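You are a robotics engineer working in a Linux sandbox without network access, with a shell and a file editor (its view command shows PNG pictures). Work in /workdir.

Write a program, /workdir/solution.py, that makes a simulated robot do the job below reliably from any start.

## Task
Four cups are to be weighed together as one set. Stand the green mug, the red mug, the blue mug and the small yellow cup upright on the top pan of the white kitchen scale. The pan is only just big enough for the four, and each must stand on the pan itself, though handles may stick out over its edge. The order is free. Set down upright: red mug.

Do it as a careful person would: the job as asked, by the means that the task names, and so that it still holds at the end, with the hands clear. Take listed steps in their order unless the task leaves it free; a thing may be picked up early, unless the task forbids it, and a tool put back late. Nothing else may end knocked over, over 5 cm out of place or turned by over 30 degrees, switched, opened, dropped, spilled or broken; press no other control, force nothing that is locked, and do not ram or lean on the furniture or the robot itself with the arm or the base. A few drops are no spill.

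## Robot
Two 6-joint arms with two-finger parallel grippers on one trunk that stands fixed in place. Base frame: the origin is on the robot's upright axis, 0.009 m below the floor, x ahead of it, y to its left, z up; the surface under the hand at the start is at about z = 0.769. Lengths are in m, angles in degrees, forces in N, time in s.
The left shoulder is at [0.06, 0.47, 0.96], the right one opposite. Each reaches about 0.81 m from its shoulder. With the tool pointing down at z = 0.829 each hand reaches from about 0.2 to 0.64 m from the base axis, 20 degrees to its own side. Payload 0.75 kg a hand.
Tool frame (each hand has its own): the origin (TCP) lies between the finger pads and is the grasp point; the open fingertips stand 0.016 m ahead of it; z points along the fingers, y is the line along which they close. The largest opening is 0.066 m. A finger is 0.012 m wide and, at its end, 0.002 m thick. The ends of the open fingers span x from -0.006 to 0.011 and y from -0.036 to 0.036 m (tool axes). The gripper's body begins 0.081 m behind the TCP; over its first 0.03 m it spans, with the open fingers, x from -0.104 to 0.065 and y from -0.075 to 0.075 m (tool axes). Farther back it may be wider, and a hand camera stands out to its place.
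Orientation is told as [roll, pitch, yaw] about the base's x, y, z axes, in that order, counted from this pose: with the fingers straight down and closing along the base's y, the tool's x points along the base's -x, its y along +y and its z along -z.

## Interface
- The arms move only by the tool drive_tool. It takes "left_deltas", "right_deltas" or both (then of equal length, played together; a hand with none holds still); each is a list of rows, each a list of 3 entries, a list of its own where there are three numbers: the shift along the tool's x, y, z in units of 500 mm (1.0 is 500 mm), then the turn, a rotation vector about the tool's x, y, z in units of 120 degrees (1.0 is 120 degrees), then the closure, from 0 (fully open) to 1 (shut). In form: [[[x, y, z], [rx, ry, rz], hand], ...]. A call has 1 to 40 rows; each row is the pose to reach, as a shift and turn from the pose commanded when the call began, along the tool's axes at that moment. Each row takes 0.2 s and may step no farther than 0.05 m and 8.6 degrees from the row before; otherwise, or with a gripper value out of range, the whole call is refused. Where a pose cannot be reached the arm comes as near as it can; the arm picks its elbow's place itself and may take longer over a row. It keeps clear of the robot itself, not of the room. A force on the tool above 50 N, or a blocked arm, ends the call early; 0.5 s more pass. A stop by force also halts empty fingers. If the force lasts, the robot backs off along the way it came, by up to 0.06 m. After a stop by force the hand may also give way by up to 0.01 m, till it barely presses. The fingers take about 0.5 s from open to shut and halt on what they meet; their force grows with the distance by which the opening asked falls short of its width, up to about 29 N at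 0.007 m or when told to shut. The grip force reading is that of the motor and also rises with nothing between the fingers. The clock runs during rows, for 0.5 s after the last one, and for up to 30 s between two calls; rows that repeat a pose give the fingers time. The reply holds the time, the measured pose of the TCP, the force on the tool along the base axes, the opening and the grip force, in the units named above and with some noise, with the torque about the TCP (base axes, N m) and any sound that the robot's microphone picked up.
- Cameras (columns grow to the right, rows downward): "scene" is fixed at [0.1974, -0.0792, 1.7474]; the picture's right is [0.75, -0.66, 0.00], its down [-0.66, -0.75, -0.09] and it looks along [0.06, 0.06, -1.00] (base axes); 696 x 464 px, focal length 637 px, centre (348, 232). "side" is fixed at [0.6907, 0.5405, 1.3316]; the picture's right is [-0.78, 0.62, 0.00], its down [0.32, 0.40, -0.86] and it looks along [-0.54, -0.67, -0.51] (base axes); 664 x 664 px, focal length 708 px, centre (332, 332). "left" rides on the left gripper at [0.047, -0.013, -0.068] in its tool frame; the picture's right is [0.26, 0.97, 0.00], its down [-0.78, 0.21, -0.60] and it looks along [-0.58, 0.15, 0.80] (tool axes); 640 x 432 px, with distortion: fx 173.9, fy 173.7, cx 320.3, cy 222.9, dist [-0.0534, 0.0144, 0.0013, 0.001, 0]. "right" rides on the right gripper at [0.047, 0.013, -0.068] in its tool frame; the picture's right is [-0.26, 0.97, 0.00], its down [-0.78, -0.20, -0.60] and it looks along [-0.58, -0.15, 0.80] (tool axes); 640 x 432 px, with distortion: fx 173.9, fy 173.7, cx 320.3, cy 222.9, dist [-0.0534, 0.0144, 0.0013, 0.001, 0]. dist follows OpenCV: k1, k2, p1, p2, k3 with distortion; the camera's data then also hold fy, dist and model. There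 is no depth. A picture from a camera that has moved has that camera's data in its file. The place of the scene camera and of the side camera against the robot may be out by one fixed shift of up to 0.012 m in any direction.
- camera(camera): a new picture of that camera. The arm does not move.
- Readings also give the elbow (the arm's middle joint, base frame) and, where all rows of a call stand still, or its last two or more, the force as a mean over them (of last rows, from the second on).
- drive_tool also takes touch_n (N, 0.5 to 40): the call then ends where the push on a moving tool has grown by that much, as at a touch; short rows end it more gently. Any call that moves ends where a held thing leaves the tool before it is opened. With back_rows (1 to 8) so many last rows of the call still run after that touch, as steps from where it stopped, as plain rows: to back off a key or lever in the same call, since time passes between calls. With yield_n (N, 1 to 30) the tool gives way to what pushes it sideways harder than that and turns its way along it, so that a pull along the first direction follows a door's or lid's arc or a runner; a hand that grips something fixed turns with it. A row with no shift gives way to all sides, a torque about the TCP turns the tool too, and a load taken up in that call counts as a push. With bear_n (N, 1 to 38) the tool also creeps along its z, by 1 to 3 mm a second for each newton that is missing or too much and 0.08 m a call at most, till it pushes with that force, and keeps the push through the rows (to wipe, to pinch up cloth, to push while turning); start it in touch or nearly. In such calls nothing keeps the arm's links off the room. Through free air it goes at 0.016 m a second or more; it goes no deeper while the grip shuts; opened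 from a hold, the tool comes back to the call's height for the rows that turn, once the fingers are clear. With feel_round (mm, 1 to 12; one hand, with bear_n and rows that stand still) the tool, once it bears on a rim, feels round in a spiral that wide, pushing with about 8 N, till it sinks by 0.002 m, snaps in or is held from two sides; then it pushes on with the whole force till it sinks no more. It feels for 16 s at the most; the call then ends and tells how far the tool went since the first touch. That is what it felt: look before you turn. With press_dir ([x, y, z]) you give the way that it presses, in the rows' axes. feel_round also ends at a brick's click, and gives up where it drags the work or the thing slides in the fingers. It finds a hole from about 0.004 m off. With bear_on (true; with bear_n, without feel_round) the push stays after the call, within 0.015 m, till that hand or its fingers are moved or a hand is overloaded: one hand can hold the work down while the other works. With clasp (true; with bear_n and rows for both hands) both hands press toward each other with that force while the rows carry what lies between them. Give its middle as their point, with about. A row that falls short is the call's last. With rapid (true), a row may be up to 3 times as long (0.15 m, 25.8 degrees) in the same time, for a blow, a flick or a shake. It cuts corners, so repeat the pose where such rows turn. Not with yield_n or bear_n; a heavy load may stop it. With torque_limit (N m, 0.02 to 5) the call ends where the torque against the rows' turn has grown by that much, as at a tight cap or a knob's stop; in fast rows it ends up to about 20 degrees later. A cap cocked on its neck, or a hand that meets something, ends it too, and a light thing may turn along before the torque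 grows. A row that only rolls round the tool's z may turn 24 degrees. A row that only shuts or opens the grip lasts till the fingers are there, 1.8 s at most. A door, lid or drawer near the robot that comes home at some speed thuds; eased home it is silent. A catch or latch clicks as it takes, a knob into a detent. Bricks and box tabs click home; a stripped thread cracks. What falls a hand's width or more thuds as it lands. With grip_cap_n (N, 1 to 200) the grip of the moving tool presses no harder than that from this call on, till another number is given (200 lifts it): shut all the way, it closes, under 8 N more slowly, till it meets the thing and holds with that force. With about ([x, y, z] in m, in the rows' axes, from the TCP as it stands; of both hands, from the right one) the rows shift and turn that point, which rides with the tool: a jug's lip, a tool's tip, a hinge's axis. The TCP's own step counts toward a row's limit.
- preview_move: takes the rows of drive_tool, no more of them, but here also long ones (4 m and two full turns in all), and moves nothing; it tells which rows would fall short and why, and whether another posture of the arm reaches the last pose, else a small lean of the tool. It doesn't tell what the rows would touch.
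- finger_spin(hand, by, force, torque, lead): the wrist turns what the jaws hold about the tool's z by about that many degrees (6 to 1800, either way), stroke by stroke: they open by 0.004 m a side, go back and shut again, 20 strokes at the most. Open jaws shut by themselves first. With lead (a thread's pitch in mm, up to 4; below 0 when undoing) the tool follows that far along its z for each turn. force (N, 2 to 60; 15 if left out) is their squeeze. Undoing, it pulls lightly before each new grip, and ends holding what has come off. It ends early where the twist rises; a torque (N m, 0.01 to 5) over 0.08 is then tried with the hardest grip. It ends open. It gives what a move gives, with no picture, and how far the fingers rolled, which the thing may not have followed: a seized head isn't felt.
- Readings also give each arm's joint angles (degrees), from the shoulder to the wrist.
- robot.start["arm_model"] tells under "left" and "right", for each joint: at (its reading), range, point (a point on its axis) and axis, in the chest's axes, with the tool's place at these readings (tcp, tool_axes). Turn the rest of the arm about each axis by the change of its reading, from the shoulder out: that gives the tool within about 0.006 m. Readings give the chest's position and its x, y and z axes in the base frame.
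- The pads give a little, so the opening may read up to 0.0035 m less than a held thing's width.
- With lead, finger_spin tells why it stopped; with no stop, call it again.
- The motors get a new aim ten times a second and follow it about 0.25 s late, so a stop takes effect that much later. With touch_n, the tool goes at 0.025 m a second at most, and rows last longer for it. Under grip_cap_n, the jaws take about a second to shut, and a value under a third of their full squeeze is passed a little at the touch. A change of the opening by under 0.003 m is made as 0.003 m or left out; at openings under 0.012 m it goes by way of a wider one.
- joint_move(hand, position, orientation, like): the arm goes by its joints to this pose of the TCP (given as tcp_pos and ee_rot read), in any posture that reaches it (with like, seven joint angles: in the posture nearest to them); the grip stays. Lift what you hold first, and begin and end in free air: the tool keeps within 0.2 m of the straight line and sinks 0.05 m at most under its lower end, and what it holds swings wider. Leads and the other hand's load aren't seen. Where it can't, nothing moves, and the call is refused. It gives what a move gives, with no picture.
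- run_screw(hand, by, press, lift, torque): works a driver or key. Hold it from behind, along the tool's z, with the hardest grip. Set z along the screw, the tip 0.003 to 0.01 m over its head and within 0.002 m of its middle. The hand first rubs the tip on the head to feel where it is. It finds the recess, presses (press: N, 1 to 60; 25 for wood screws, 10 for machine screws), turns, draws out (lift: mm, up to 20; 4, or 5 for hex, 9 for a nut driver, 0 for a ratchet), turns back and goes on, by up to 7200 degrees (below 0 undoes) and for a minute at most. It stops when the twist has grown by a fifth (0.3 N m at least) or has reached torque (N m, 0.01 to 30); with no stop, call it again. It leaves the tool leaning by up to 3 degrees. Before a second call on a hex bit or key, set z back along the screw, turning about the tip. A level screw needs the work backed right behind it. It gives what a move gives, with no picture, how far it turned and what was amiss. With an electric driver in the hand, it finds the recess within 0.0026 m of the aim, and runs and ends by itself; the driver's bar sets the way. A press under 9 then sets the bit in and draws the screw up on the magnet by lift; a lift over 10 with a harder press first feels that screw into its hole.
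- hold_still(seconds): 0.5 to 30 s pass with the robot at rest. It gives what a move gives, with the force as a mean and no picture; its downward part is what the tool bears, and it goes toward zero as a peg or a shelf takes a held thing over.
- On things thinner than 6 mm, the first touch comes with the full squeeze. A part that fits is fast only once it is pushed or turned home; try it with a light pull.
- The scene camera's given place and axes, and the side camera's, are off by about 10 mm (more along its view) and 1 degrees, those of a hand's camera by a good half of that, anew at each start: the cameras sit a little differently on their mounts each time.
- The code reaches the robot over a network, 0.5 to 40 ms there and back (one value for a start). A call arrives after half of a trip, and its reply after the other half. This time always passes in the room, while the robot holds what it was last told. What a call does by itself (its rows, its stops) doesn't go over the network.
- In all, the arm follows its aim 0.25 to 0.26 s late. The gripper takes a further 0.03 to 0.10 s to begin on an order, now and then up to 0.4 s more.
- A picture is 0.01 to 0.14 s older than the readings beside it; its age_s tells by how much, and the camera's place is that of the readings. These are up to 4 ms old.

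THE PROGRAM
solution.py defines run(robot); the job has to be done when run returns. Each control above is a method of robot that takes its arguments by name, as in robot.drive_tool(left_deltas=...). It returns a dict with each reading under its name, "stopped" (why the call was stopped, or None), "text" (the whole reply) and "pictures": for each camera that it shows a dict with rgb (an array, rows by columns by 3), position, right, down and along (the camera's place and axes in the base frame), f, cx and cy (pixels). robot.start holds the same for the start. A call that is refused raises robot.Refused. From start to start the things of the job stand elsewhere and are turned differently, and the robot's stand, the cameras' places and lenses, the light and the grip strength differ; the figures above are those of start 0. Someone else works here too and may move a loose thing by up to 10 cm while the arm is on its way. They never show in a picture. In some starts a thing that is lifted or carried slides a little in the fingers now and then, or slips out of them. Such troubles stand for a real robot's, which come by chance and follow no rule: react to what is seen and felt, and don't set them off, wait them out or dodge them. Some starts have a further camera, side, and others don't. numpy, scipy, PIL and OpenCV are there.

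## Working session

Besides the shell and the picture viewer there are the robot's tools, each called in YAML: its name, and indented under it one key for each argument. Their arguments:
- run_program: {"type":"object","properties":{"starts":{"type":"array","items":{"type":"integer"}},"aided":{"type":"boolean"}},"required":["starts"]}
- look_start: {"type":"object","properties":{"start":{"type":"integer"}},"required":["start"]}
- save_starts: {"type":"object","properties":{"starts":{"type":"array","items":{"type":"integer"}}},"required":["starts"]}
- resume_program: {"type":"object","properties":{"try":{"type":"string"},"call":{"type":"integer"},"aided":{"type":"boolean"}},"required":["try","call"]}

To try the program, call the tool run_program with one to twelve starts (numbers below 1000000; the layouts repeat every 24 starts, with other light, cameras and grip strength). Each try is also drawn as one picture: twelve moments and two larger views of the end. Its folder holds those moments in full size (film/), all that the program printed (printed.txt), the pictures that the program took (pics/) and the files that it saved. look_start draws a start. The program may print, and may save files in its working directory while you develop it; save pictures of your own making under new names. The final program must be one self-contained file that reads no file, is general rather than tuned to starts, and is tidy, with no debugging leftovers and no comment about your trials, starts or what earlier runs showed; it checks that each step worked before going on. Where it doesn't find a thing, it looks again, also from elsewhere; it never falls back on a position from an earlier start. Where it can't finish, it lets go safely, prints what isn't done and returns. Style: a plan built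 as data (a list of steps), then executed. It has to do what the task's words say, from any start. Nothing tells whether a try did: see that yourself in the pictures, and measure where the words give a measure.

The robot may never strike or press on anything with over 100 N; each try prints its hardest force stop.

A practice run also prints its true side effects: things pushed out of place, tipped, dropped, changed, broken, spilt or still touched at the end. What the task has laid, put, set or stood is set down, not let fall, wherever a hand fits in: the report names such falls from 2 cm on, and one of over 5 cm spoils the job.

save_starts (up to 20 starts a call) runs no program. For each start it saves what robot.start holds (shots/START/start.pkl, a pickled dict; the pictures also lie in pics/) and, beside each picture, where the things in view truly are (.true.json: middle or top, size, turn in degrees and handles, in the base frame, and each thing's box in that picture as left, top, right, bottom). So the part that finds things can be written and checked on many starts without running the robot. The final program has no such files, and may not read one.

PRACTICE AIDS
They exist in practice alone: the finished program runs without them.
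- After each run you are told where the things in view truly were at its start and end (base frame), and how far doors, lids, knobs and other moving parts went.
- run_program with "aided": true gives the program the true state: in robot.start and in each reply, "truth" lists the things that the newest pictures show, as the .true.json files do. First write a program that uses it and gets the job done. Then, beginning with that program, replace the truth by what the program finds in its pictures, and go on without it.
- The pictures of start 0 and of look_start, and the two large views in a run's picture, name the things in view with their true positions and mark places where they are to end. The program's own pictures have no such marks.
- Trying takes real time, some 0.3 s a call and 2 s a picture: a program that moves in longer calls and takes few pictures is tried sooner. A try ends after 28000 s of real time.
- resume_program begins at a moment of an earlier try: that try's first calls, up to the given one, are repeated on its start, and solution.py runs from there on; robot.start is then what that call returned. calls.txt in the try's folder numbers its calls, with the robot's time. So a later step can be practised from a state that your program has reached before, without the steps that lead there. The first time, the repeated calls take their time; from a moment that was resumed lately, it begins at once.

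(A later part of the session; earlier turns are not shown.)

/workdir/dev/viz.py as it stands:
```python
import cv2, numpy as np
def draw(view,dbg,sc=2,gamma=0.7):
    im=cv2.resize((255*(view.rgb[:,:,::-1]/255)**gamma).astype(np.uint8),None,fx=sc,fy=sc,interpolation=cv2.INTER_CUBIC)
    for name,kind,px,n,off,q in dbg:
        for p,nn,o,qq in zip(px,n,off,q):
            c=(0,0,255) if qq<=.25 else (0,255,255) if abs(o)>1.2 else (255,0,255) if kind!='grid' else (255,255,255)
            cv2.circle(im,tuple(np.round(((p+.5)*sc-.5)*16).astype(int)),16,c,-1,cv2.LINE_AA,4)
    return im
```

run_program:
  starts: [100,101,102,103,104,105,106,107,108,109,110,111]

```text
start 100: the program ran to its end; ended at 228 s after 121 calls; force stops 0; side effects: none; picture: runs/019_start100/film.png
truly, at the start (base frame, m): weighing cup middle [0.283, 0.016, 0.787], turned -89.0 degrees; kitchen scale pan top [0.439, -0.032, 0.783], turned 1.0 degrees; rinsing mug middle [0.286, -0.142, 0.809], turned -89.0 degrees; mug middle [0.263, -0.334, 0.809], turned -88.0 degrees; mug middle [0.262, 0.163, 0.809], turned -87.0 degrees; kitchen scale middle [0.439, -0.05, 0.774], turned 1.0 degrees; kitchen scale tare button middle [0.496, -0.135, 0.784], slid to -0.0 (shut 0.0, open 0.002); cutting mat middle [0.574, -0.037, 0.763], turned -89.0 degrees; plastic lump middle [0.599, -0.018, 0.77]; white bowl middle [0.64, 0.089, 0.795], turned -89.0 degrees; green bowl middle [0.617, -0.166, 0.795], turned -89.0 degrees
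truly, at the end (base frame, m): weighing cup middle [0.395, 0.008, 0.808], turned -105.0 degrees; kitchen scale pan top [0.439, -0.032, 0.783], turned 1.0 degrees; rinsing mug middle [0.386, -0.088, 0.83], turned -135.0 degrees; mug middle [0.494, -0.085, 0.83], turned -41.0 degrees; mug middle [0.497, 0.013, 0.83], turned 13.0 degrees; probe thermometer middle [0.528, -0.668, 0.77], turned -89.0 degrees; heat gun middle [0.604, -0.709, 0.791], turned 91.0 degrees
truly, parts that move: kitchen scale tare button slides from 0 (shut) to 2 (open) mm: -0 at the start, -0 to -0 on the way, -0 at the end; thermometer button slides from 0 (shut) to 2 (open) mm: -0 at the start, -0 to -0 on the way, -0 at the end
All four cups stand on the pan.

start 101: the program ran to its end; ended at 229 s after 130 calls; force stops 0; side effects: none; picture: runs/019_start101/film.png
truly, at the start (base frame, m): weighing cup middle [0.241, -0.047, 0.777], turned -97.0 degrees; kitchen scale pan top [0.389, -0.116, 0.773], turned -7.0 degrees; rinsing mug middle [0.223, -0.204, 0.799], turned -97.0 degrees; mug middle [0.226, -0.356, 0.799], turned -98.0 degrees; mug middle [0.26, 0.12, 0.799], turned 83.0 degrees; kitchen scale tare button middle [0.432, -0.226, 0.774], slid to -0.0 (shut 0.0, open 0.002); green bowl middle [0.548, -0.273, 0.785], turned -97.0 degrees; kitchen scale middle [0.387, -0.134, 0.764], turned -7.0 degrees; ball-ended modelling tool middle [0.588, -0.399, 0.759], turned 12.0 degrees; ceramic tile middle [0.492, -0.539, 0.755], turned -92.0 degrees; cutting mat middle [0.523, -0.14, 0.753], turned -97.0 degrees; plastic lump middle [0.55, -0.124, 0.76]; wooden modelling stick middle [0.667, -0.287, 0.759], turned -73.0 degrees; thermometer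 button middle [0.401, -0.673, 0.768], slid to -0.0 (shut 0.0, open 0.002); white bowl middle [0.606, -0.023, 0.785], turned -97.0 degrees; probe thermometer middle [0.392, -0.758, 0.76], turned -97.0 degrees
truly, at the end (base frame, m): weighing cup middle [0.352, -0.072, 0.798], turned -58.0 degrees; kitchen scale pan top [0.389, -0.116, 0.773], turned -7.0 degrees; rinsing mug middle [0.335, -0.168, 0.82], turned -116.0 degrees; mug middle [0.437, -0.175, 0.82], turned -46.0 degrees; mug middle [0.451, -0.067, 0.82], turned 40.0 degrees; probe thermometer middle [0.392, -0.758, 0.76], turned -97.0 degrees; heat gun middle [0.461, -0.809, 0.781], turned 83.0 degrees; ceramic tile middle [0.492, -0.539, 0.755], turned -92.0 degrees
truly, parts that move: kitchen scale tare button slides from 0 (shut) to 2 (open) mm: -0 at the start, -0 to -0 on the way, -0 at the end; thermometer button slides from 0 (shut) to 2 (open) mm: -0 at the start, -0 to -0 on the way, -0 at the end; heat gun switch slides from 0 (shut) to 10 (open) mm: 0 at the start, 0 to 0 on the way, 0 at the end
All four cups stand on the pan.

start 102: the program ran to its end; ended at 1289 s after 434 calls; force stops 0; side effects: mug tipped; picture: runs/019_start102/film.png
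truly, at the start (base frame, m): weighing cup middle [0.311, -0.085, 0.79], turned -89.0 degrees; kitchen scale pan top [0.475, -0.088, 0.785], turned 2.0 degrees; rinsing mug middle [0.323, -0.198, 0.812], turned -88.0 degrees; mug middle [0.328, -0.348, 0.812], turned -88.0 degrees; mug middle [0.313, 0.127, 0.812], turned 92.0 degrees; kitchen scale middle [0.476, -0.106, 0.776], turned 2.0 degrees; kitchen scale tare button middle [0.533, -0.19, 0.786], slid to -0.0 (shut 0.0, open 0.002); cutting mat middle [0.61, -0.092, 0.766], turned -88.0 degrees; white bowl middle [0.676, 0.036, 0.798], turned -88.0 degrees; plastic lump middle [0.635, -0.072, 0.772]; green bowl middle [0.654, -0.22, 0.798], turned -88.0 degrees
truly, at the end (base frame, m): weighing cup middle [0.311, -0.085, 0.79], turned -89.0 degrees; kitchen scale pan top [0.475, -0.088, 0.785], turned 2.0 degrees; rinsing mug middle [0.323, -0.198, 0.812], turned -88.0 degrees; mug middle [0.462, -0.313, 0.798], turned -79.0 degrees; mug middle [0.313, 0.127, 0.812], turned 92.0 degrees; thermometer button middle [0.567, -0.637, 0.78], slid to -0.0 (shut 0.0, open 0.002); probe thermometer middle [0.57, -0.723, 0.772], turned -88.0 degrees
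truly, parts that move: kitchen scale tare button slides from 0 (shut) to 2 (open) mm: -0 at the start, -0 to -0 on the way, -0 at the end; thermometer button slides from 0 (shut) to 2 (open) mm: -0 at the start, -0 to -0 on the way, -0 at the end
Planning anew: the red cup has been moved
Planning anew: the right arm stopped: stopped in row 9 (right hand): the held thing left the tool; the commanded pose is now the measured one
Planning anew: cannot see: red
Planning anew: cannot see: red
Planning anew: cannot see: red
Planning anew: cannot see: red
Planning anew: cannot see: red
Planning anew: cannot see: red
Planning anew: cannot see: red
Planning anew: cannot see: red
Planning anew: cannot see: red
Planning anew: cannot see: red
Planning anew: cannot see: red
Planning anew: cannot see: red
Not done. Not seen standing on the pan: blue, green, red, yellow

start 103: the program ran to its end; ended at 218 s after 126 calls; force stops 0; side effects: none; picture: runs/019_start103/film.png
truly, at the start (base frame, m): weighing cup middle [0.401, 0.576, 0.785], turned -40.0 degrees; kitchen scale pan top [0.54, 0.662, 0.78], turned 50.0 degrees; rinsing mug middle [0.522, 0.475, 0.807], turned -40.0 degrees; mug middle [0.638, 0.38, 0.807], turned -40.0 degrees; mug middle [0.259, 0.656, 0.807], turned -40.0 degrees; kitchen scale middle [0.554, 0.651, 0.771], turned 50.0 degrees
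truly, at the end (base frame, m): weighing cup middle [0.534, 0.719, 0.806], turned -5.0 degrees; kitchen scale pan top [0.54, 0.662, 0.78], turned 50.0 degrees; rinsing mug middle [0.551, 0.588, 0.828], turned -74.0 degrees; mug middle [0.616, 0.671, 0.828], turned 8.0 degrees; mug middle [0.467, 0.649, 0.828], turned -157.0 degrees
truly, parts that move: kitchen scale tare button slides from 0 (shut) to 2 (open) mm: -0 at the start, -0 to -0 on the way, -0 at the end; thermometer button slides from 0 (shut) to 2 (open) mm: -0 at the start, -0 to -0 on the way, -0 at the end
All four cups stand on the pan.

start 104: the program ran to its end; ended at 283 s after 157 calls; force stops 0; side effects: none; picture: runs/019_start104/film.png
truly, at the start (base frame, m): weighing cup middle [0.29, 0.135, 0.794], turned 1.0 degrees; kitchen scale pan top [0.458, 0.032, 0.789], turned 1.0 degrees; rinsing mug middle [0.304, -0.076, 0.816], turned -89.0 degrees; mug middle [0.306, -0.226, 0.816], turned -89.0 degrees; mug middle [0.3, 0.25, 0.816], turned 91.0 degrees; kitchen scale tare button middle [0.514, -0.071, 0.791], slid to -0.0 (shut 0.0, open 0.002); kitchen scale middle [0.458, 0.014, 0.78], turned 1.0 degrees; green bowl middle [0.635, -0.104, 0.802], turned -89.0 degrees; cutting mat middle [0.593, 0.026, 0.77], turned -89.0 degrees; plastic lump middle [0.618, 0.045, 0.777]; white bowl middle [0.661, 0.152, 0.802], turned -89.0 degrees; ceramic tile middle [0.613, -0.374, 0.772], turned -84.0 degrees; ball-ended modelling tool middle [0.691, -0.223, 0.776], turned 19.0 degrees
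truly, at the end (base frame, m): weighing cup middle [0.418, 0.075, 0.815], turned -15.0 degrees; kitchen scale pan top [0.458, 0.032, 0.789], turned 1.0 degrees; rinsing mug middle [0.408, -0.026, 0.837], turned -122.0 degrees; mug middle [0.517, -0.018, 0.837], turned -31.0 degrees; mug middle [0.513, 0.087, 0.837], turned 46.0 degrees; thermometer button middle [0.54, -0.519, 0.785], slid to -0.0 (shut 0.0, open 0.002); probe thermometer middle [0.542, -0.605, 0.776], turned -89.0 degrees; heat gun middle [0.617, -0.646, 0.798], turned 91.0 degrees
truly, parts that move: kitchen scale tare button slides from 0 (shut) to 2 (open) mm: -0 at the start, -0 to -0 on the way, -0 at the end; thermometer button slides from 0 (shut) to 2 (open) mm: -0 at the start, -0 to -0 on the way, -0 at the end; heat gun switch slides from 0 (shut) to 10 (open) mm: 0 at the start, 0 to 0 on the way, 0 at the end
Planning anew: the green cup has slid in the fingers
Planning anew: the red cup has been moved
All four cups stand on the pan.

start 105: the program ran to its end; ended at 222 s after 120 calls; force stops 0; side effects: none; picture: runs/019_start105/film.png
truly, at the start (base frame, m): weighing cup middle [0.334, -0.113, 0.785], turned -85.0 degrees; kitchen scale pan top [0.493, -0.151, 0.781], turned 5.0 degrees; rinsing mug middle [0.347, -0.289, 0.807], turned -83.0 degrees; mug middle [0.362, -0.42, 0.807], turned -85.0 degrees; mug middle [0.319, 0.054, 0.807], turned 95.0 degrees; kitchen scale middle [0.495, -0.169, 0.772], turned 5.0 degrees; kitchen scale tare button middle [0.557, -0.249, 0.782], slid to -0.0 (shut 0.0, open 0.002); cutting mat middle [0.628, -0.146, 0.761], turned -85.0 degrees; plastic lump middle [0.652, -0.125, 0.768]; white bowl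 middle [0.686, -0.015, 0.793], turned -85.0 degrees
truly, at the end (base frame, m): weighing cup middle [0.449, -0.114, 0.806], turned -111.0 degrees; kitchen scale pan top [0.493, -0.151, 0.781], turned 5.0 degrees; rinsing mug middle [0.448, -0.211, 0.828], turned -116.0 degrees; mug middle [0.552, -0.199, 0.828], turned -39.0 degrees; mug middle [0.543, -0.092, 0.828], turned 52.0 degrees
truly, parts that move: kitchen scale tare button slides from 0 (shut) to 2 (open) mm: -0 at the start, -0 to -0 on the way, -0 at the end
All four cups stand on the pan.

start 106: the program ran to its end; ended at 231 s after 128 calls; force stops 0; side effects: none; picture: runs/019_start106/film.png
truly, at the start (base frame, m): weighing cup middle [0.33, 0.081, 0.794], turned 5.0 degrees; kitchen scale pan top [0.517, 0.031, 0.79], turned 5.0 degrees; rinsing mug middle [0.372, -0.088, 0.816], turned -85.0 degrees; mug middle [0.379, -0.213, 0.816], turned -174.0 degrees; mug middle [0.343, 0.236, 0.816], turned 95.0 degrees; kitchen scale middle [0.519, 0.013, 0.781], turned 5.0 degrees; kitchen scale tare button middle [0.581, -0.068, 0.791], slid to -0.0 (shut 0.0, open 0.002)
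truly, at the end (base frame, m): weighing cup middle [0.564, -0.006, 0.815], turned -20.0 degrees; kitchen scale pan top [0.517, 0.031, 0.79], turned 5.0 degrees; rinsing mug middle [0.456, 0.064, 0.837], turned -166.0 degrees; mug middle [0.476, -0.033, 0.837], turned -98.0 degrees; mug middle [0.563, 0.094, 0.837], turned 65.0 degrees
truly, parts that move: kitchen scale tare button slides from 0 (shut) to 2 (open) mm: -0 at the start, -0 to -0 on the way, -0 at the end
All four cups stand on the pan.

start 107: the program ran to its end; ended at 219 s after 125 calls; force stops 0; side effects: none; picture: runs/019_start107/film.png
truly, at the start (base frame, m): weighing cup middle [0.348, 0.091, 0.792], turned -172.0 degrees; kitchen scale pan top [0.511, 0.038, 0.788], turned 7.0 degrees; rinsing mug middle [0.358, -0.055, 0.815], turned 97.0 degrees; mug middle [0.388, -0.235, 0.815], turned -83.0 degrees; mug middle [0.331, 0.237, 0.815], turned 97.0 degrees; kitchen scale middle [0.513, 0.02, 0.779], turned 7.0 degrees; kitchen scale tare button middle [0.578, -0.059, 0.789], slid to -0.0 (shut 0.0, open 0.002); white bowl middle [0.7, 0.178, 0.8], turned -83.0 degrees; cutting mat middle [0.646, 0.046, 0.769], turned -83.0 degrees; plastic lump middle [0.669, 0.068, 0.775]; green bowl middle [0.701, -0.078, 0.8], turned -83.0 degrees
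truly, at the end (base frame, m): weighing cup middle [0.559, 0.004, 0.813], turned 151.0 degrees; kitchen scale pan top [0.511, 0.038, 0.788], turned 7.0 degrees; rinsing mug middle [0.554, 0.101, 0.836], turned 67.0 degrees; mug middle [0.471, -0.026, 0.836], turned -98.0 degrees; mug middle [0.457, 0.089, 0.836], turned 113.0 degrees
truly, parts that move: kitchen scale tare button slides from 0 (shut) to 2 (open) mm: -0 at the start, -0 to -0 on the way, -0 at the end; thermometer button slides from 0 (shut) to 2 (open) mm: -0 at the start, -0 to -0 on the way, -0 at the end
All four cups stand on the pan.

start 108: the program ran to its end; ended at 260 s after 141 calls; force stops 0; side effects: none; picture: runs/019_start108/film.png
truly, at the start (base frame, m): weighing cup middle [0.297, 0.11, 0.791], turned 176.0 degrees; kitchen scale pan top [0.451, 0.017, 0.787], turned -3.0 degrees; rinsing mug middle [0.29, -0.08, 0.813], turned -93.0 degrees; mug middle [0.282, -0.23, 0.813], turned -93.0 degrees; mug middle [0.303, 0.246, 0.813], turned -3.0 degrees; kitchen scale middle [0.45, -0.001, 0.778], turned -3.0 degrees; kitchen scale tare button middle [0.5, -0.09, 0.788], slid to -0.0 (shut 0.0, open 0.002); cutting mat middle [0.585, 0.002, 0.767], turned -93.0 degrees; plastic lump middle [0.612, 0.02, 0.774]; white bowl middle [0.661, 0.123, 0.799], turned -93.0 degrees; green bowl middle [0.618, -0.13, 0.799], turned -93.0 degrees
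truly, at the end (base frame, m): weighing cup middle [0.411, 0.061, 0.812], turned 175.0 degrees; kitchen scale pan top [0.451, 0.017, 0.787], turned -3.0 degrees; rinsing mug middle [0.401, -0.038, 0.834], turned -106.0 degrees; mug middle [0.502, -0.04, 0.834], turned -47.0 degrees; mug middle [0.507, 0.069, 0.834], turned 41.0 degrees; thermometer button middle [0.496, -0.538, 0.782], slid to -0.0 (shut 0.0, open 0.002); probe thermometer middle [0.491, -0.624, 0.774], turned -93.0 degrees; heat gun switch middle [0.565, -0.658, 0.828], slid to 0.0 (shut 0.0, open 0.01); heat gun middle [0.564, -0.67, 0.795], turned 87.0 degrees
truly, parts that move: kitchen scale tare button slides from 0 (shut) to 2 (open) mm: -0 at the start, -0 to -0 on the way, -0 at the end; heat gun switch slides from 0 (shut) to 10 (open) mm: 0 at the start, 0 to 0 on the way, 0 at the end; thermometer button slides from 0 (shut) to 2 (open) mm: -0 at the start, -0 to -0 on the way, -0 at the end
Planning anew: the blue cup has slid in the fingers
All four cups stand on the pan.

start 109: the program ran to its end; ended at 218 s after 123 calls; force stops 0; side effects: none; picture: runs/019_start109/film.png
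truly, at the start (base frame, m): weighing cup middle [0.365, 0.069, 0.792], turned 173.0 degrees; kitchen scale pan top [0.5, 0.012, 0.788], turned -5.0 degrees; rinsing mug middle [0.336, -0.079, 0.814], turned -95.0 degrees; mug middle [0.322, -0.229, 0.814], turned -95.0 degrees; mug middle [0.366, 0.245, 0.814], turned 85.0 degrees; kitchen scale middle [0.499, -0.006, 0.779], turned -5.0 degrees; kitchen scale tare button middle [0.546, -0.097, 0.789], slid to -0.0 (shut 0.0, open 0.002); cutting mat middle [0.634, -0.009, 0.768], turned -95.0 degrees; plastic lump middle [0.661, 0.008, 0.775]; white bowl middle [0.715, 0.109, 0.8], turned -95.0 degrees; green bowl middle [0.662, -0.142, 0.8], turned -95.0 degrees
truly, at the end (base frame, m): weighing cup middle [0.547, 0.05, 0.813], turned -175.0 degrees; kitchen scale pan top [0.5, 0.012, 0.788], turned -5.0 degrees; rinsing mug middle [0.445, -0.04, 0.835], turned -127.0 degrees; mug middle [0.551, -0.047, 0.835], turned -51.0 degrees; mug middle [0.455, 0.073, 0.835], turned 115.0 degrees; thermometer button middle [0.524, -0.545, 0.783], slid to -0.0 (shut 0.0, open 0.002); probe thermometer middle [0.516, -0.63, 0.775], turned -95.0 degrees; heat gun middle [0.587, -0.679, 0.796], turned 85.0 degrees
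truly, parts that move: kitchen scale tare button slides from 0 (shut) to 2 (open) mm: -0 at the start, -0 to -0 on the way, -0 at the end; thermometer button slides from 0 (shut) to 2 (open) mm: -0 at the start, -0 to -0 on the way, -0 at the end; heat gun switch slides from 0 (shut) to 10 (open) mm: 0 at the start, 0 to 0 on the way, 0 at the end
All four cups stand on the pan.

start 110: the program ran to its end; ended at 219 s after 120 calls; force stops 0; side effects: none; picture: runs/019_start110/film.png
truly, at the start (base frame, m): weighing cup middle [0.289, 0.02, 0.786], turned -179.0 degrees; kitchen scale pan top [0.433, -0.049, 0.782], turned 0.0 degrees; rinsing mug middle [0.278, -0.156, 0.808], turned -90.0 degrees; mug middle [0.279, -0.306, 0.808], turned -90.0 degrees; mug middle [0.277, 0.17, 0.808], turned 90.0 degrees; kitchen scale tare button middle [0.488, -0.153, 0.783], slid to -0.0 (shut 0.0, open 0.002); green bowl middle [0.609, -0.187, 0.794], turned -90.0 degrees; ceramic tile middle [0.584, -0.457, 0.764], turned -85.0 degrees; kitchen scale middle [0.433, -0.067, 0.773], turned 0.0 degrees; ball-ended modelling tool middle [0.663, -0.307, 0.768], turned 18.0 degrees; thermometer button middle [0.51, -0.601, 0.777], slid to -0.0 (shut 0.0, open 0.002); cutting mat middle [0.568, -0.057, 0.762], turned -90.0 degrees; white bowl middle [0.637, 0.068, 0.794], turned -90.0 degrees; plastic lump middle [0.594, -0.038, 0.769]; probe thermometer middle [0.51, -0.687, 0.769], turned -90.0 degrees; wooden modelling stick middle [0.728, -0.187, 0.767], turned -66.0 degrees
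truly, at the end (base frame, m): weighing cup middle [0.392, -0.009, 0.807], turned -163.0 degrees; kitchen scale pan top [0.433, -0.049, 0.782], turned 0.0 degrees; rinsing mug middle [0.379, -0.103, 0.829], turned -137.0 degrees; mug middle [0.488, -0.103, 0.829], turned -45.0 degrees; mug middle [0.484, 0.008, 0.829], turned 59.0 degrees; thermometer button middle [0.51, -0.601, 0.777], slid to -0.0 (shut 0.0, open 0.002); probe thermometer middle [0.51, -0.687, 0.769], turned -90.0 degrees; heat gun middle [0.585, -0.729, 0.79], turned 90.0 degrees
truly, parts that move: kitchen scale tare button slides from 0 (shut) to 2 (open) mm: -0 at the start, -0 to -0 on the way, -0 at the end; thermometer button slides from 0 (shut) to 2 (open) mm: -0 at the start, -0 to -0 on the way, -0 at the end; heat gun switch slides from 0 (shut) to 10 (open) mm: 0 at the start, 0 to 0 on the way, 0 at the end
All four cups stand on the pan.

start 111: the program ran to its end; ended at 256 s after 138 calls; force stops 0; side effects: none; picture: runs/019_start111/film.png
truly, at the start (base frame, m): weighing cup middle [0.355, 0.105, 0.792], turned -94.0 degrees; kitchen scale pan top [0.507, 0.043, 0.788], turned -4.0 degrees; rinsing mug middle [0.345, -0.052, 0.814], turned -94.0 degrees; mug middle [0.334, -0.202, 0.814], turned -94.0 degrees; mug middle [0.361, 0.239, 0.814], turned -3.0 degrees; kitchen scale middle [0.505, 0.025, 0.779], turned -4.0 degrees; kitchen scale tare button middle [0.554, -0.065, 0.789], slid to -0.0 (shut 0.0, open 0.002); cutting mat middle [0.641, 0.026, 0.768], turned -94.0 degrees; green bowl middle [0.672, -0.107, 0.8], turned -94.0 degrees; plastic lump middle [0.668, 0.043, 0.775]; white bowl middle [0.718, 0.146, 0.8], turned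 -94.0 degrees
truly, at the end (base frame, m): weighing cup middle [0.542, -0.002, 0.813], turned -83.0 degrees; kitchen scale pan top [0.507, 0.043, 0.788], turned -4.0 degrees; rinsing mug middle [0.451, 0.094, 0.835], turned 162.0 degrees; mug middle [0.46, -0.015, 0.835], turned -96.0 degrees; mug middle [0.565, 0.092, 0.835], turned 40.0 degrees; probe thermometer middle [0.538, -0.599, 0.775], turned -94.0 degrees; thermometer button middle [0.544, -0.513, 0.783], slid to -0.0 (shut 0.0, open 0.002); heat gun switch middle [0.611, -0.634, 0.829], slid to 0.0 (shut 0.0, open 0.01); heat gun middle [0.61, -0.646, 0.796], turned 86.0 degrees
truly, parts that move: kitchen scale tare button slides from 0 (shut) to 2 (open) mm: -0 at the start, -0 to -0 on the way, -0 at the end; thermometer button slides from 0 (shut) to 2 (open) mm: -0 at the start, -0 to -0 on the way, -0 at the end; heat gun switch slides from 0 (shut) to 10 (open) mm: 0 at the start, 0 to 0 on the way, 0 at the end
All four cups stand on the pan.
```

View /workdir/runs/019_start102/film.png

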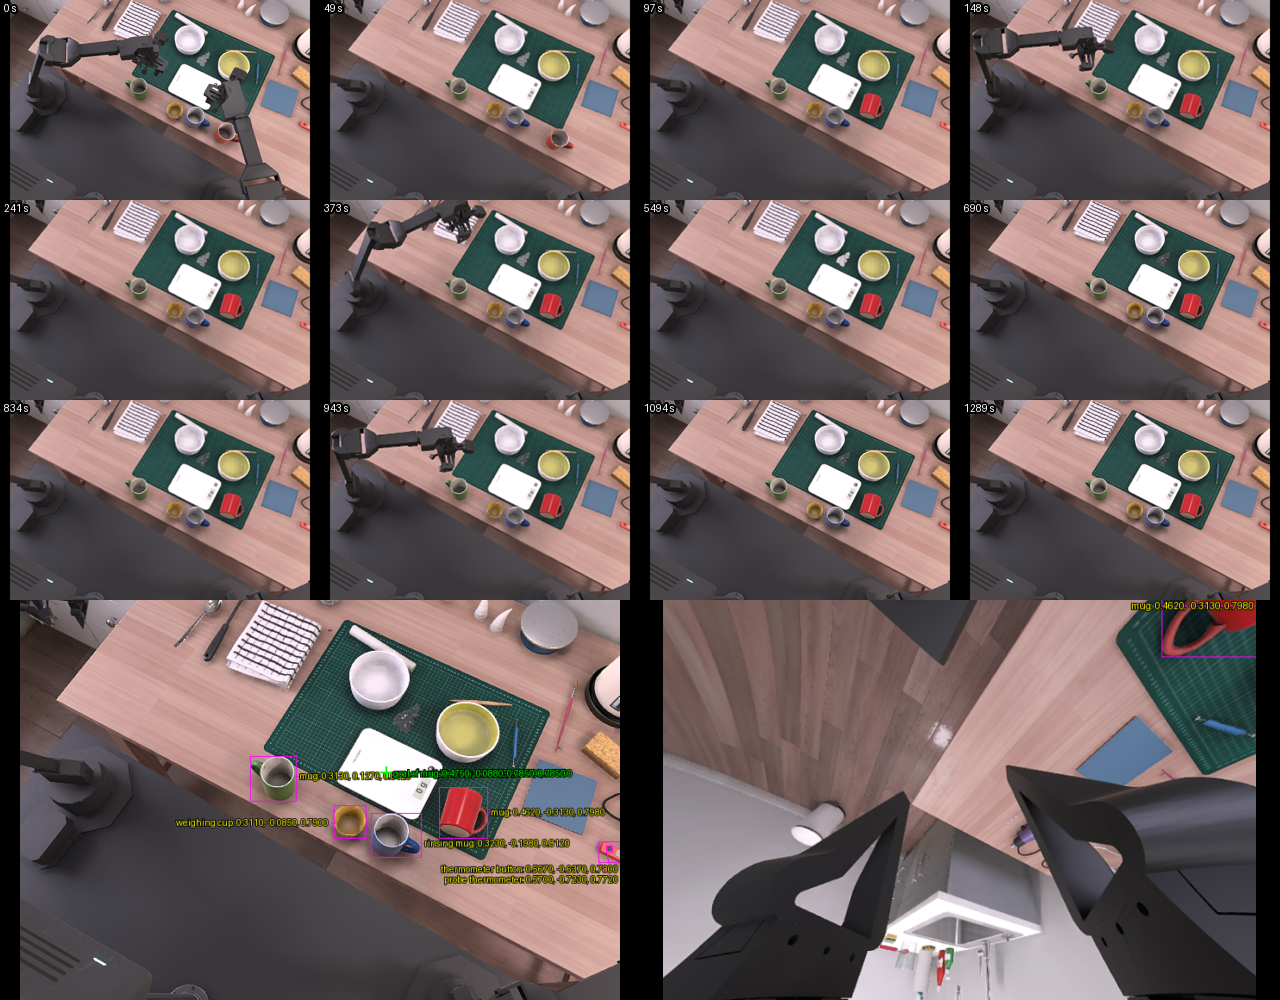

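```bash
cd /workdir && ls runs/019_start102 runs/019_start102/pics | head -80 && cut -c1-200 runs/019_start102/calls.txt | head -60
```

```text
runs/019_start102:
calls.txt
film
film.png
pics
printed.txt
solution.py

runs/019_start102/pics:
000_left.json
000_left.png
000_right.json
000_right.png
000_scene.json
000_scene.png
000_side.json
000_side.png
007_scene.json
007_scene.png
012_right.json
012_right.png
014_right.json
014_right.png
018_right.json
018_right.png
023_scene.json
023_scene.png
026_right.json
026_right.png
029_right.json
029_right.png
032_right.json
032_right.png
034_right.json
034_right.png
036_right.json
036_right.png
039_right.json
039_right.png
040_scene.json
040_scene.png
042_right.json
042_right.png
043_right.json
043_right.png
052_scene.json
052_scene.png
056_right.json
056_right.png
060_right.json
060_right.png
064_right.json
064_right.png
068_right.json
068_right.png
073_left.json
073_left.png
078_right.json
078_right.png
083_left.json
083_left.png
088_right.json
088_right.png
091_right.json
091_right.png
094_scene.json
094_scene.png
097_right.json
097_right.png
101_right.json
101_right.png
105_right.json
105_right.png
108_right.json
108_right.png
113_left.json
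113_left.png
118_right.json
118_right.png
123_left.json
1 1.8 s joint_move
2 7.5 s drive_tool
3 8.2 s joint_move
4 12.6 s drive_tool
5 12.6 s camera
6 24.3 s drive_tool
7 29.8 s drive_tool
8 29.8 s camera
9 33.1 s drive_tool
10 33.1 s camera
11 36.3 s drive_tool
12 38.4 s drive_tool
13 38.4 s camera
14 44.1 s drive_tool
15 49.2 s drive_tool
16 49.2 s camera
17 59.6 s drive_tool
18 59.6 s camera
19 61.0 s drive_tool
20 63.1 s drive_tool
21 63.1 s camera
22 65.4 s drive_tool
23 65.4 s camera
24 66.9 s drive_tool
25 66.9 s camera
26 68.5 s drive_tool
27 68.5 s camera
28 70.8 s drive_tool
29 70.8 s camera
30 71.2 s camera
31 76.1 s drive_tool
32 76.1 s camera
33 79.6 s camera
34 86.8 s drive_tool
35 88.0 s drive_tool
36 90.2 s drive_tool
37 90.9 s joint_move
38 96.8 s drive_tool
39 96.8 s camera
40 101.1 s drive_tool
41 106.4 s drive_tool
42 106.4 s camera
43 111.2 s drive_tool
44 115.1 s drive_tool
45 115.1 s camera
46 120.6 s drive_tool
47 127.1 s drive_tool
48 127.1 s camera
49 133.6 s drive_tool
50 136.7 s drive_tool
51 136.7 s camera
52 142.4 s drive_tool
53 143.5 s drive_tool
54 148.0 s drive_tool
55 148.0 s camera
56 156.2 s drive_tool
57 157.3 s drive_tool
58 161.6 s drive_tool
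59 161.6 s camera
60 170.2 s drive_tool
```

```bash
cd /workdir && cat dev/mm.py; P=runs/019_start102/pics; python3 dev/mm.py /tmp/m.png 2 1 $P/039_right.png $P/040_scene.png $P/042_right.png $P/043_right.png $P/052_scene.png $P/056_right.png; cat $P/042_right.json | head -c 1500; ls $P | sed -n 30,50p
```

```text
import sys, cv2, numpy as np
# usage: mm.py out cols scale files...
out,cols,sc=sys.argv[1],int(sys.argv[2]),float(sys.argv[3])
ims=[]
for f in sys.argv[4:]:
    im=cv2.imread(f); im=cv2.resize(im,(int(640*sc),int(432*sc)),interpolation=cv2.INTER_AREA if sc<1 else cv2.INTER_CUBIC)
    cv2.putText(im,'/'.join(f.split('/')[-3:])[-34:].replace('pics/','').replace('.png',''),(3,14),0,0.45,(0,255,255),1); ims.append(im)
while len(ims)%cols: ims.append(ims[0]*0)
cv2.imwrite(out,np.vstack([np.hstack(ims[i:i+cols]) for i in range(0,len(ims),cols)]))
{"position": [0.3546, -0.3168, 0.945], "right": [-0.8462, 0.5195, 0.1181], "down": [0.3992, 0.4715, 0.7863], "along": [0.3529, 0.7125, -0.6064], "f": 173.9, "cx": 320.3, "cy": 222.9, "fy": 173.7, "dist": [-0.0534, 0.0144, 0.0013, 0.001, 0], "model": "radial", "age_s": 0.023}039_right.png
040_scene.json
040_scene.png
042_right.json
042_right.png
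043_right.json
043_right.png
052_scene.json
052_scene.png
056_right.json
056_right.png
060_right.json
060_right.png
064_right.json
064_right.png
068_right.json
068_right.png
073_left.json
073_left.png
078_right.json
078_right.png
```

View /tmp/m.png

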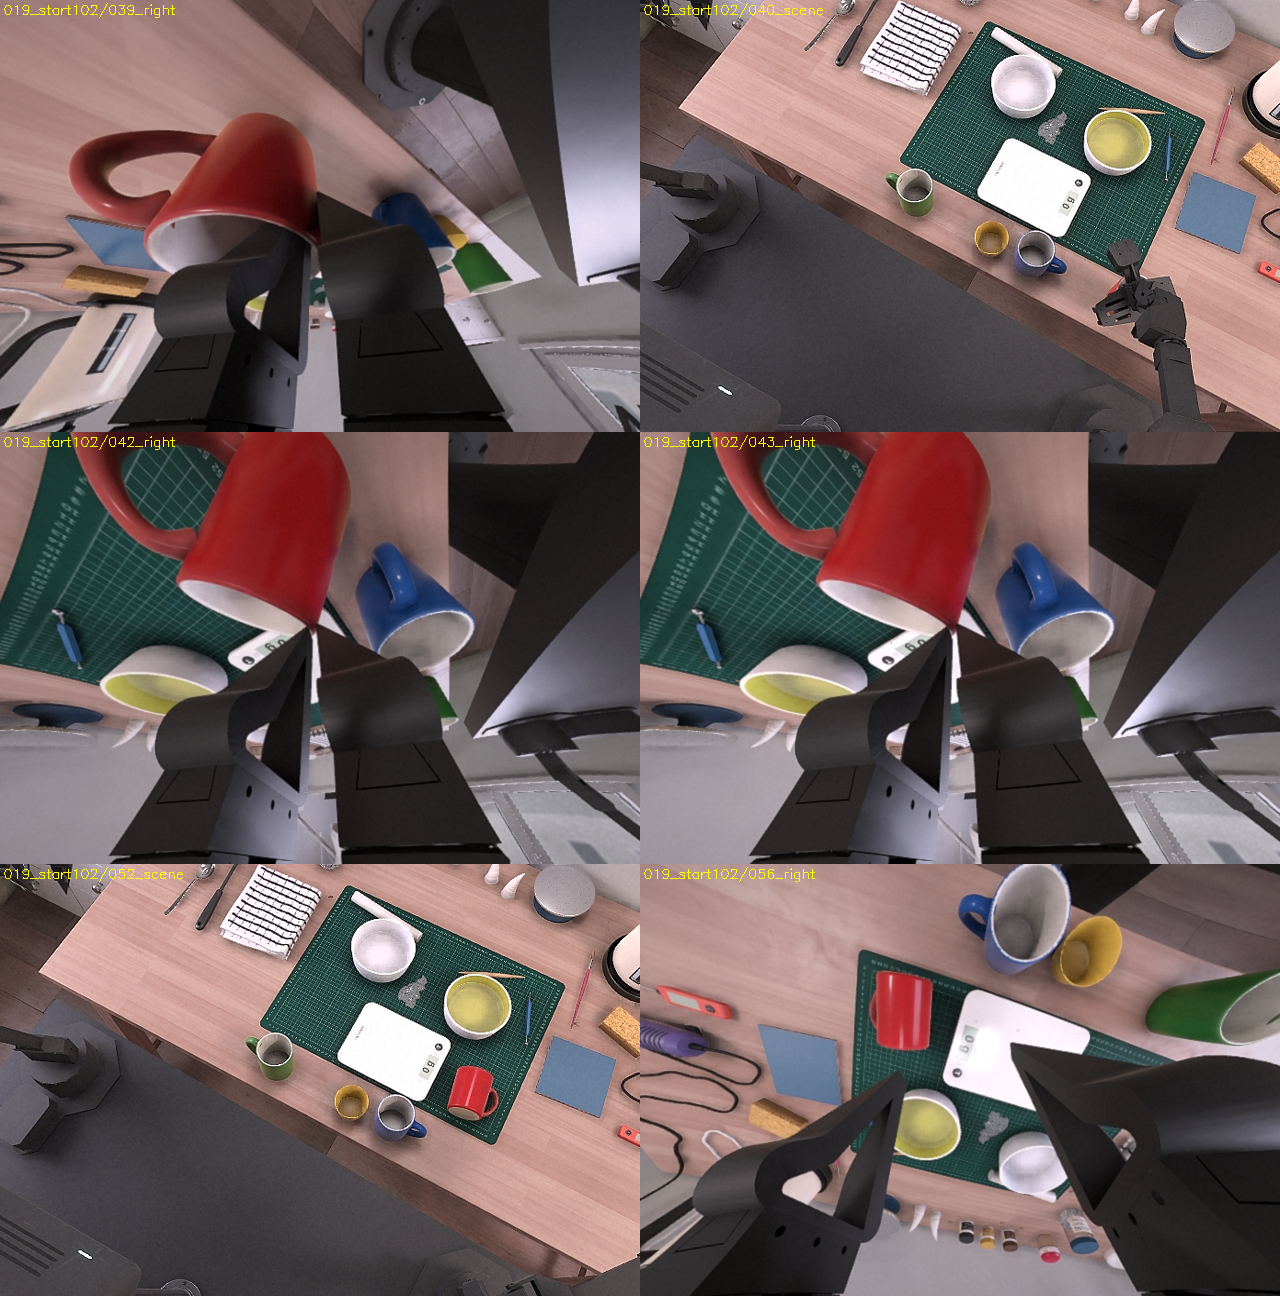

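```bash
cd /workdir && cat dev/hook.py dev/rp.py dev/sl.py dev/drop.py dev/ed.py; ls dev; grep -n '#DBG' src/*.py
```

```text
# ---- development hook ----
import pickle as _pk, time as _tm, sys as _sys
_LOG=open('trace.txt','w',buffering=1); _N=[0]; _SNAP=[]
def _p(*a): print(*a,file=_LOG)
np.set_printoptions(linewidth=200,precision=1,suppress=True)
def _draw(view,dbg,sc=1.5):
    im=cv2.resize((255*(view.rgb[:,:,::-1]/255)**.8).astype(np.uint8),None,fx=sc,fy=sc,interpolation=cv2.INTER_CUBIC)
    for name,kind,px,n,off,q in dbg:
        for p,o,qq in zip(px,off,q):
            c=(0,0,255) if qq<=.25 else (0,255,255) if abs(o)>1.6 else (255,0,255) if kind!='grid' else (255,255,255)
            cv2.circle(im,tuple(int(v) for v in np.round(((p+.5)*sc-.5)*16)),16,c,-1,cv2.LINE_AA,4)
    return im
_take=take_in
def take_in(world,view):
    _N[0]+=1; pre=_pk.dumps({k:v for k,v in world.__dict__.items() if k not in('debug','hold')}); hold=world.hold and (world.hold.cup,world.hold.hand,world.hold.pose)
    t0=world.tool(view.camera) if view.camera in HANDS else None
    r=_take(world,view)
    _pk.dump(dict(world=pre,hold=hold,camera=view.camera,opening=view.opening,pic=_LAST['pic'],truth=_LAST['truth']),open(f'v{_N[0]:03d}.pkl','wb'))
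    world.debug=[]; m=world.match(view,world.found,0*world.spread,3,True); sup=''
    if m:
        on=(m[2]>.25)&(np.abs(m[0])<np.hypot(1.6,m[4])); sup=' '.join(f'{k[0].upper() if k in HANDS else k[0]}{(m[5]==k).sum()}:{on[m[5]==k].mean():.1f}' for k in sorted(set(m[5].tolist())))
    cv2.imwrite(f'v{_N[0]:03d}.jpg',_draw(view,world.debug))
    txt=f"  v{_N[0]} {view.camera[0]} [{sup}] miss={''.join(k[0] for k in world.missing)}"
    if t0 is not None: txt+=f" dT={1e3*(world.tool(view.camera)-t0)[:3,3]}"
    if world.hold:
        c=world.pose(world.hold.cup); txt+=f" held={world['held']*[1e3,1e3,1e3,57,57,57]} tilt={tilt_of(c)/DEG:.1f} sc={1e3*(inverse(world.pose('scale'))@c)[:3,3]-[0,18,21]}"
        tr=_LAST['truth']
        if tr:
            sc=[t for t in tr if t['name']=='kitchen scale pan']; cs=[t for t in tr if 'mug' in t['name'] or t['name']=='weighing cup']
            if sc and cs:
                def ax(t):
                    a=np.radians(t['yaw']); return np.array(t['centre'][:2])-(0.018*np.array([np.cos(a),np.sin(a)]) if 'mug' in t['name'] else 0)
                rel=[(rot_z(-np.radians(sc[0]['yaw']))[:2,:2]@(ax(t)-sc[0]['top'][:2]),t) for t in cs]; me=(inverse(world.pose('scale'))@c)[:2,3]-[0,.018]
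                p,t=min(rel,key=lambda r:np.linalg.norm(r[0]-me)); txt+=f" true={1e3*np.append(p,t['foot_top_z'][0]-sc[0]['top'][2])} {t['tilt']}"
    _p(txt); return r
_LAST={}
_fj=Arm.follow_joints
def _fj2(self,path,free=True):
    q0=self.joints.copy(); g=np.array(path)[-1]
    try: _fj(self,path,free)
    finally: _p(f"  mv {self.hand[0]} n{len(path)} dq={(g-q0)/DEG} miss={np.round((self.joints-g)/DEG,2).tolist()} {1e3*(tool_pose(self.hand,self.joints)-tool_pose(self.hand,g))[:3,3]} op={self.opening} t={self.reply['t']}")
Arm.follow_joints=_fj2
def _wrap(n):
    f=getattr(Job,n)
    def g(self,*a):
        _p(n,*( [a[0].cup,a[0].corner,a[0].hand,round(a[0].cost,1)] if a and isinstance(a[0],Transfer) else []))
        try: return f(self,*a)
        except Trouble as e: _p('TROUBLE',e); raise
    setattr(Job,n,g)
for _n in (*ACTIONS,'survey','put_aside','clear_hands','give_up'): _wrap(_n)
class _R:
    def __init__(s,r): s.r=r; s.start=r.start; s.Refused=r.Refused
    def camera(s,camera):
        r=s.r.camera(camera=camera); _LAST.update(pic=r['pictures'][camera],truth=r.get('truth')); return r
    def __getattr__(s,n):
        def f(**k):
            r=getattr(s.r,n)(**k)
            extra=[x for x in r if not x.startswith(('left_','right_','chest')) and x not in('t','stopped','text','pictures','truth') and 'joints allow' not in x]
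            if r.get('stopped') or extra: _p('  REPLY',r.get('stopped'),[(x,r[x]) for x in extra])
            return r
        return f
_run=run
def run(robot):
    _run(_R(robot))
"""replay logged looks: rp.py 'runs/008*' [-v]"""
import sys; sys.path.insert(0,'dev')
from ld import *
from viz import draw
load('60',globals())
np.set_printoptions(linewidth=200,precision=1,suppress=True)
def getw(f):
    d=pickle.load(open(f,'rb')); w=World.__new__(World); w.__dict__.update(pickle.loads(d['world'])); w.hold=d['hold'] and Hold(*d['hold']); w.debug=[]; w.__dict__.setdefault('handle_unseen',set())
    return d,w,View(d['camera'],d['pic'],d['opening'])
def errs(w,tr):
    sc=[t for t in tr if t['name']=='kitchen scale pan']; out={}
    if not sc or 'scale' not in w.found: return out
    for c in CUPS:
        nm={'yellow':'weighing cup','blue':'rinsing mug'}.get(c,'mug'); rel=[]
        if c not in w.found: continue
        for t in tr:
            if t['name']==nm:
                a=np.radians(t['yaw']); p=np.array(t['centre'][:2])-(0.018*np.array([np.cos(a),np.sin(a)]) if 'mug' in nm else 0)
                rel.append((np.append(rot_z(-np.radians(sc[0]['yaw']))[:2,:2]@(p-sc[0]['top'][:2]),t['foot_top_z'][0]-sc[0]['top'][2]),t))
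        P=inverse(w.pose('scale'))@w.pose(c); me=apply(P,CUPS[c].height/2*UP)-[0,.018,.021]; me[2]=P[2,3]-.021-CUPS[c].base_radius*.9*np.sin(tilt_of(P))
        if rel:
            p,t=min(rel,key=lambda r:np.linalg.norm(r[0]-me)); out[c]=(1e3*(me-p),tilt_of(P)/DEG-t['tilt'])
    return out
def one(f):
    d,w,v=getw(f); t=time.time(); conf=take_in(w,v); miss=w.missing; t=time.time()-t
    w2=w.save(); sup=w.refine(v,w.found); res={}
    for name,kind,px,n,off,q in w.debug:
        g=(q>.25)&(abs(off)<2.5)
        if name in CUPS and g.sum()>5: res.setdefault((name,kind),[]).append(off[g].mean())
    w.restore(w2)
    return f,d['camera'],w.hold and w.hold.cup,conf,miss,{k:(s.matched,s.expected) for k,s in sup.items()},errs(w,d['truth']),t,res
if __name__=='__main__':
    from multiprocessing import Pool
    fs=sorted(glob.glob(sys.argv[1]+'/v*.pkl'))
    R=Pool(2).map(one,fs,8); pickle.dump(R,open('/tmp/rp.pkl','wb'))
    print(len(R),'looks; mean time',round(np.mean([r[7] for r in R]),2))
    for c in CUPS:
        E=np.array([[*r[6][c][0],r[6][c][1],r[5][c][0]/r[5][c][1]*100] for r in R if r[2]==c and r[1]!='scene' and c in r[6] and c in r[3]])
        print(c,len(E),'mean',E.mean(0),'sd',E.std(0),'max',abs(E).max(0),'min support',E[:,4].min().round())
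    for r in R:
        bad={c:(e[0].round(1).tolist(),round(e[1],1)) for c,e in r[6].items() if c==r[2] and r[1]!='scene' and (abs(e[0]).max()>5 or abs(e[1])>3)}
        if bad or (r[4]-{'mat'} and '-m' in sys.argv): print(r[0][5:],r[1],'held',r[2],'miss',{k:r[5].get(k) for k in r[4]},bad)
    if '-r' in sys.argv:
        res={}
        for r in R:
            if r[1]!='scene' and r[2]:
                for k,v in r[8].items():
                    if k[0]==r[2]: res.setdefault(k,[]).extend(v)
        for k,v in sorted(res.items()): print(k,len(v),round(np.mean(v),2),round(np.std(v),2))
"""slides: jumps of the held state"""
import re,glob,sys,numpy as np
np.set_printoptions(precision=0,suppress=True)
for f in sorted(sum((glob.glob(p+'/trace.txt') for p in sys.argv[1].split(',')),[])):
    prev=None
    for l in open(f):
        if not l.startswith(' '):
            w=l.split()
            if w[0]=='grip': prev=None
            if w[0]!='TROUBLE': step=' '.join(w[:2])
            if 'left the tool' in l: print(f.split('/')[1],step,'OUT')
        m=re.search(r'(v\d+) [lr] .*held=\[(.*?)\].*sc=\[(.*?)\](.*)',l)
        if m:
            h=np.array(m[2].split(),float)
            if prev is not None and (abs(h-prev)[:3].max()>2.5 or abs(h-prev)[3:5].max()>2.5): print(f.split('/')[1],step,m[1],h-prev,'est z',m[3].split()[2],m[4])
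            prev=h

def run(robot):
    job=Job(_R(robot)); job.clear_hands(); job.survey()
    rng=np.random.default_rng(int(abs(robot.start['left_tcp_pos'][0])*1e4)+int(job.world['scale'][0]*1e4))
    offs=list(rng.permutation([0.004,0.014,0.024])+rng.uniform(-.004,.005,3))
    for t in choose_transfers(job.world,[]):
        if t.cup=='yellow': continue
        try:
            job.approach(t); job.grip(t); job.lift(t)
            level,way=job.way_to(job.spot(t)); way=np.array([blend(a,b,s) for a,b in zip(way,way[1:]) for s in np.arange(0,1,.2)])
            off=offs.pop(); leg=way[:np.argmax(off_plate(job.world,way)<off)+1]
            job.carrier.follow(paced([job.carrier.pose,*(leg@job.grasp)],CAREFUL)); job.check_hold()
            off=off_plate(job.world,job.held_pose); at=job.held_pose[:3,3]
            job.carrier.ease_grip(); job.world.let_go(.015); job.rise(t.hand); job.look(t.hand); job.park(t.hand); job.look('scene')
            m=min((x for x in _LAST['truth'] if 'mug' in x['name']),key=lambda x:np.linalg.norm(x['centre'][:2]-at[:2]))
            print(t.cup,'off',round(off*1e3),'tilt',m['tilt'],'shift',np.round(1e3*(m['centre'][:2]-at[:2])),'v',_N[0],'missing',job.world.missing)
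        except Trouble as e:
            print(e); job.failed.append(t); job.put_aside(); job.clear_hands()
def sub(f,a,b):
    s=open(f).read(); assert s.count(a)==1,(f,a,s.count(a)); open(f,'w').write(s.replace(a,b))
def between(f,a,b,new):
    s=open(f).read(); i=s.index(a); j=s.index(b,i) if b else len(s); open(f,'w').write(s[:i]+new+s[j:])
a1.py
a10.py
a11.py
a12.py
a13.py
a14.py
a15.py
a16.py
a17.py
a18.py
a19.py
a2.py
a20.py
a3.py
a4.py
a5.py
a6.py
a7.py
a8.py
a9.py
b1.py
b2.py
b3.py
build.sh
cal.py
cr.py
drop.py
e1.py
e2.py
e3.py
ed.py
es.py
fs.py
gl.py
go.py
go2.py
hd.py
hook.py
hz.py
k0.py
k1.py
ld.py
m0.png
m1.png
mm.py
mont.py
o1.txt
o2.txt
p.png
post.py
rl.py
rp.py
rs.py
sl.py
sm.py
src_run010
src_run012
src_run014
src_run017
su.py
summ.py
tk.py
tr.py
v0.py
viz.py
wb.py
src/50_world.py:229:                self.debug.append((name, contour.kind, pixels[keep], normals[keep], offset, quality))  #DBG
src/50_world.py:238:            self.debug = []  #DBG
```

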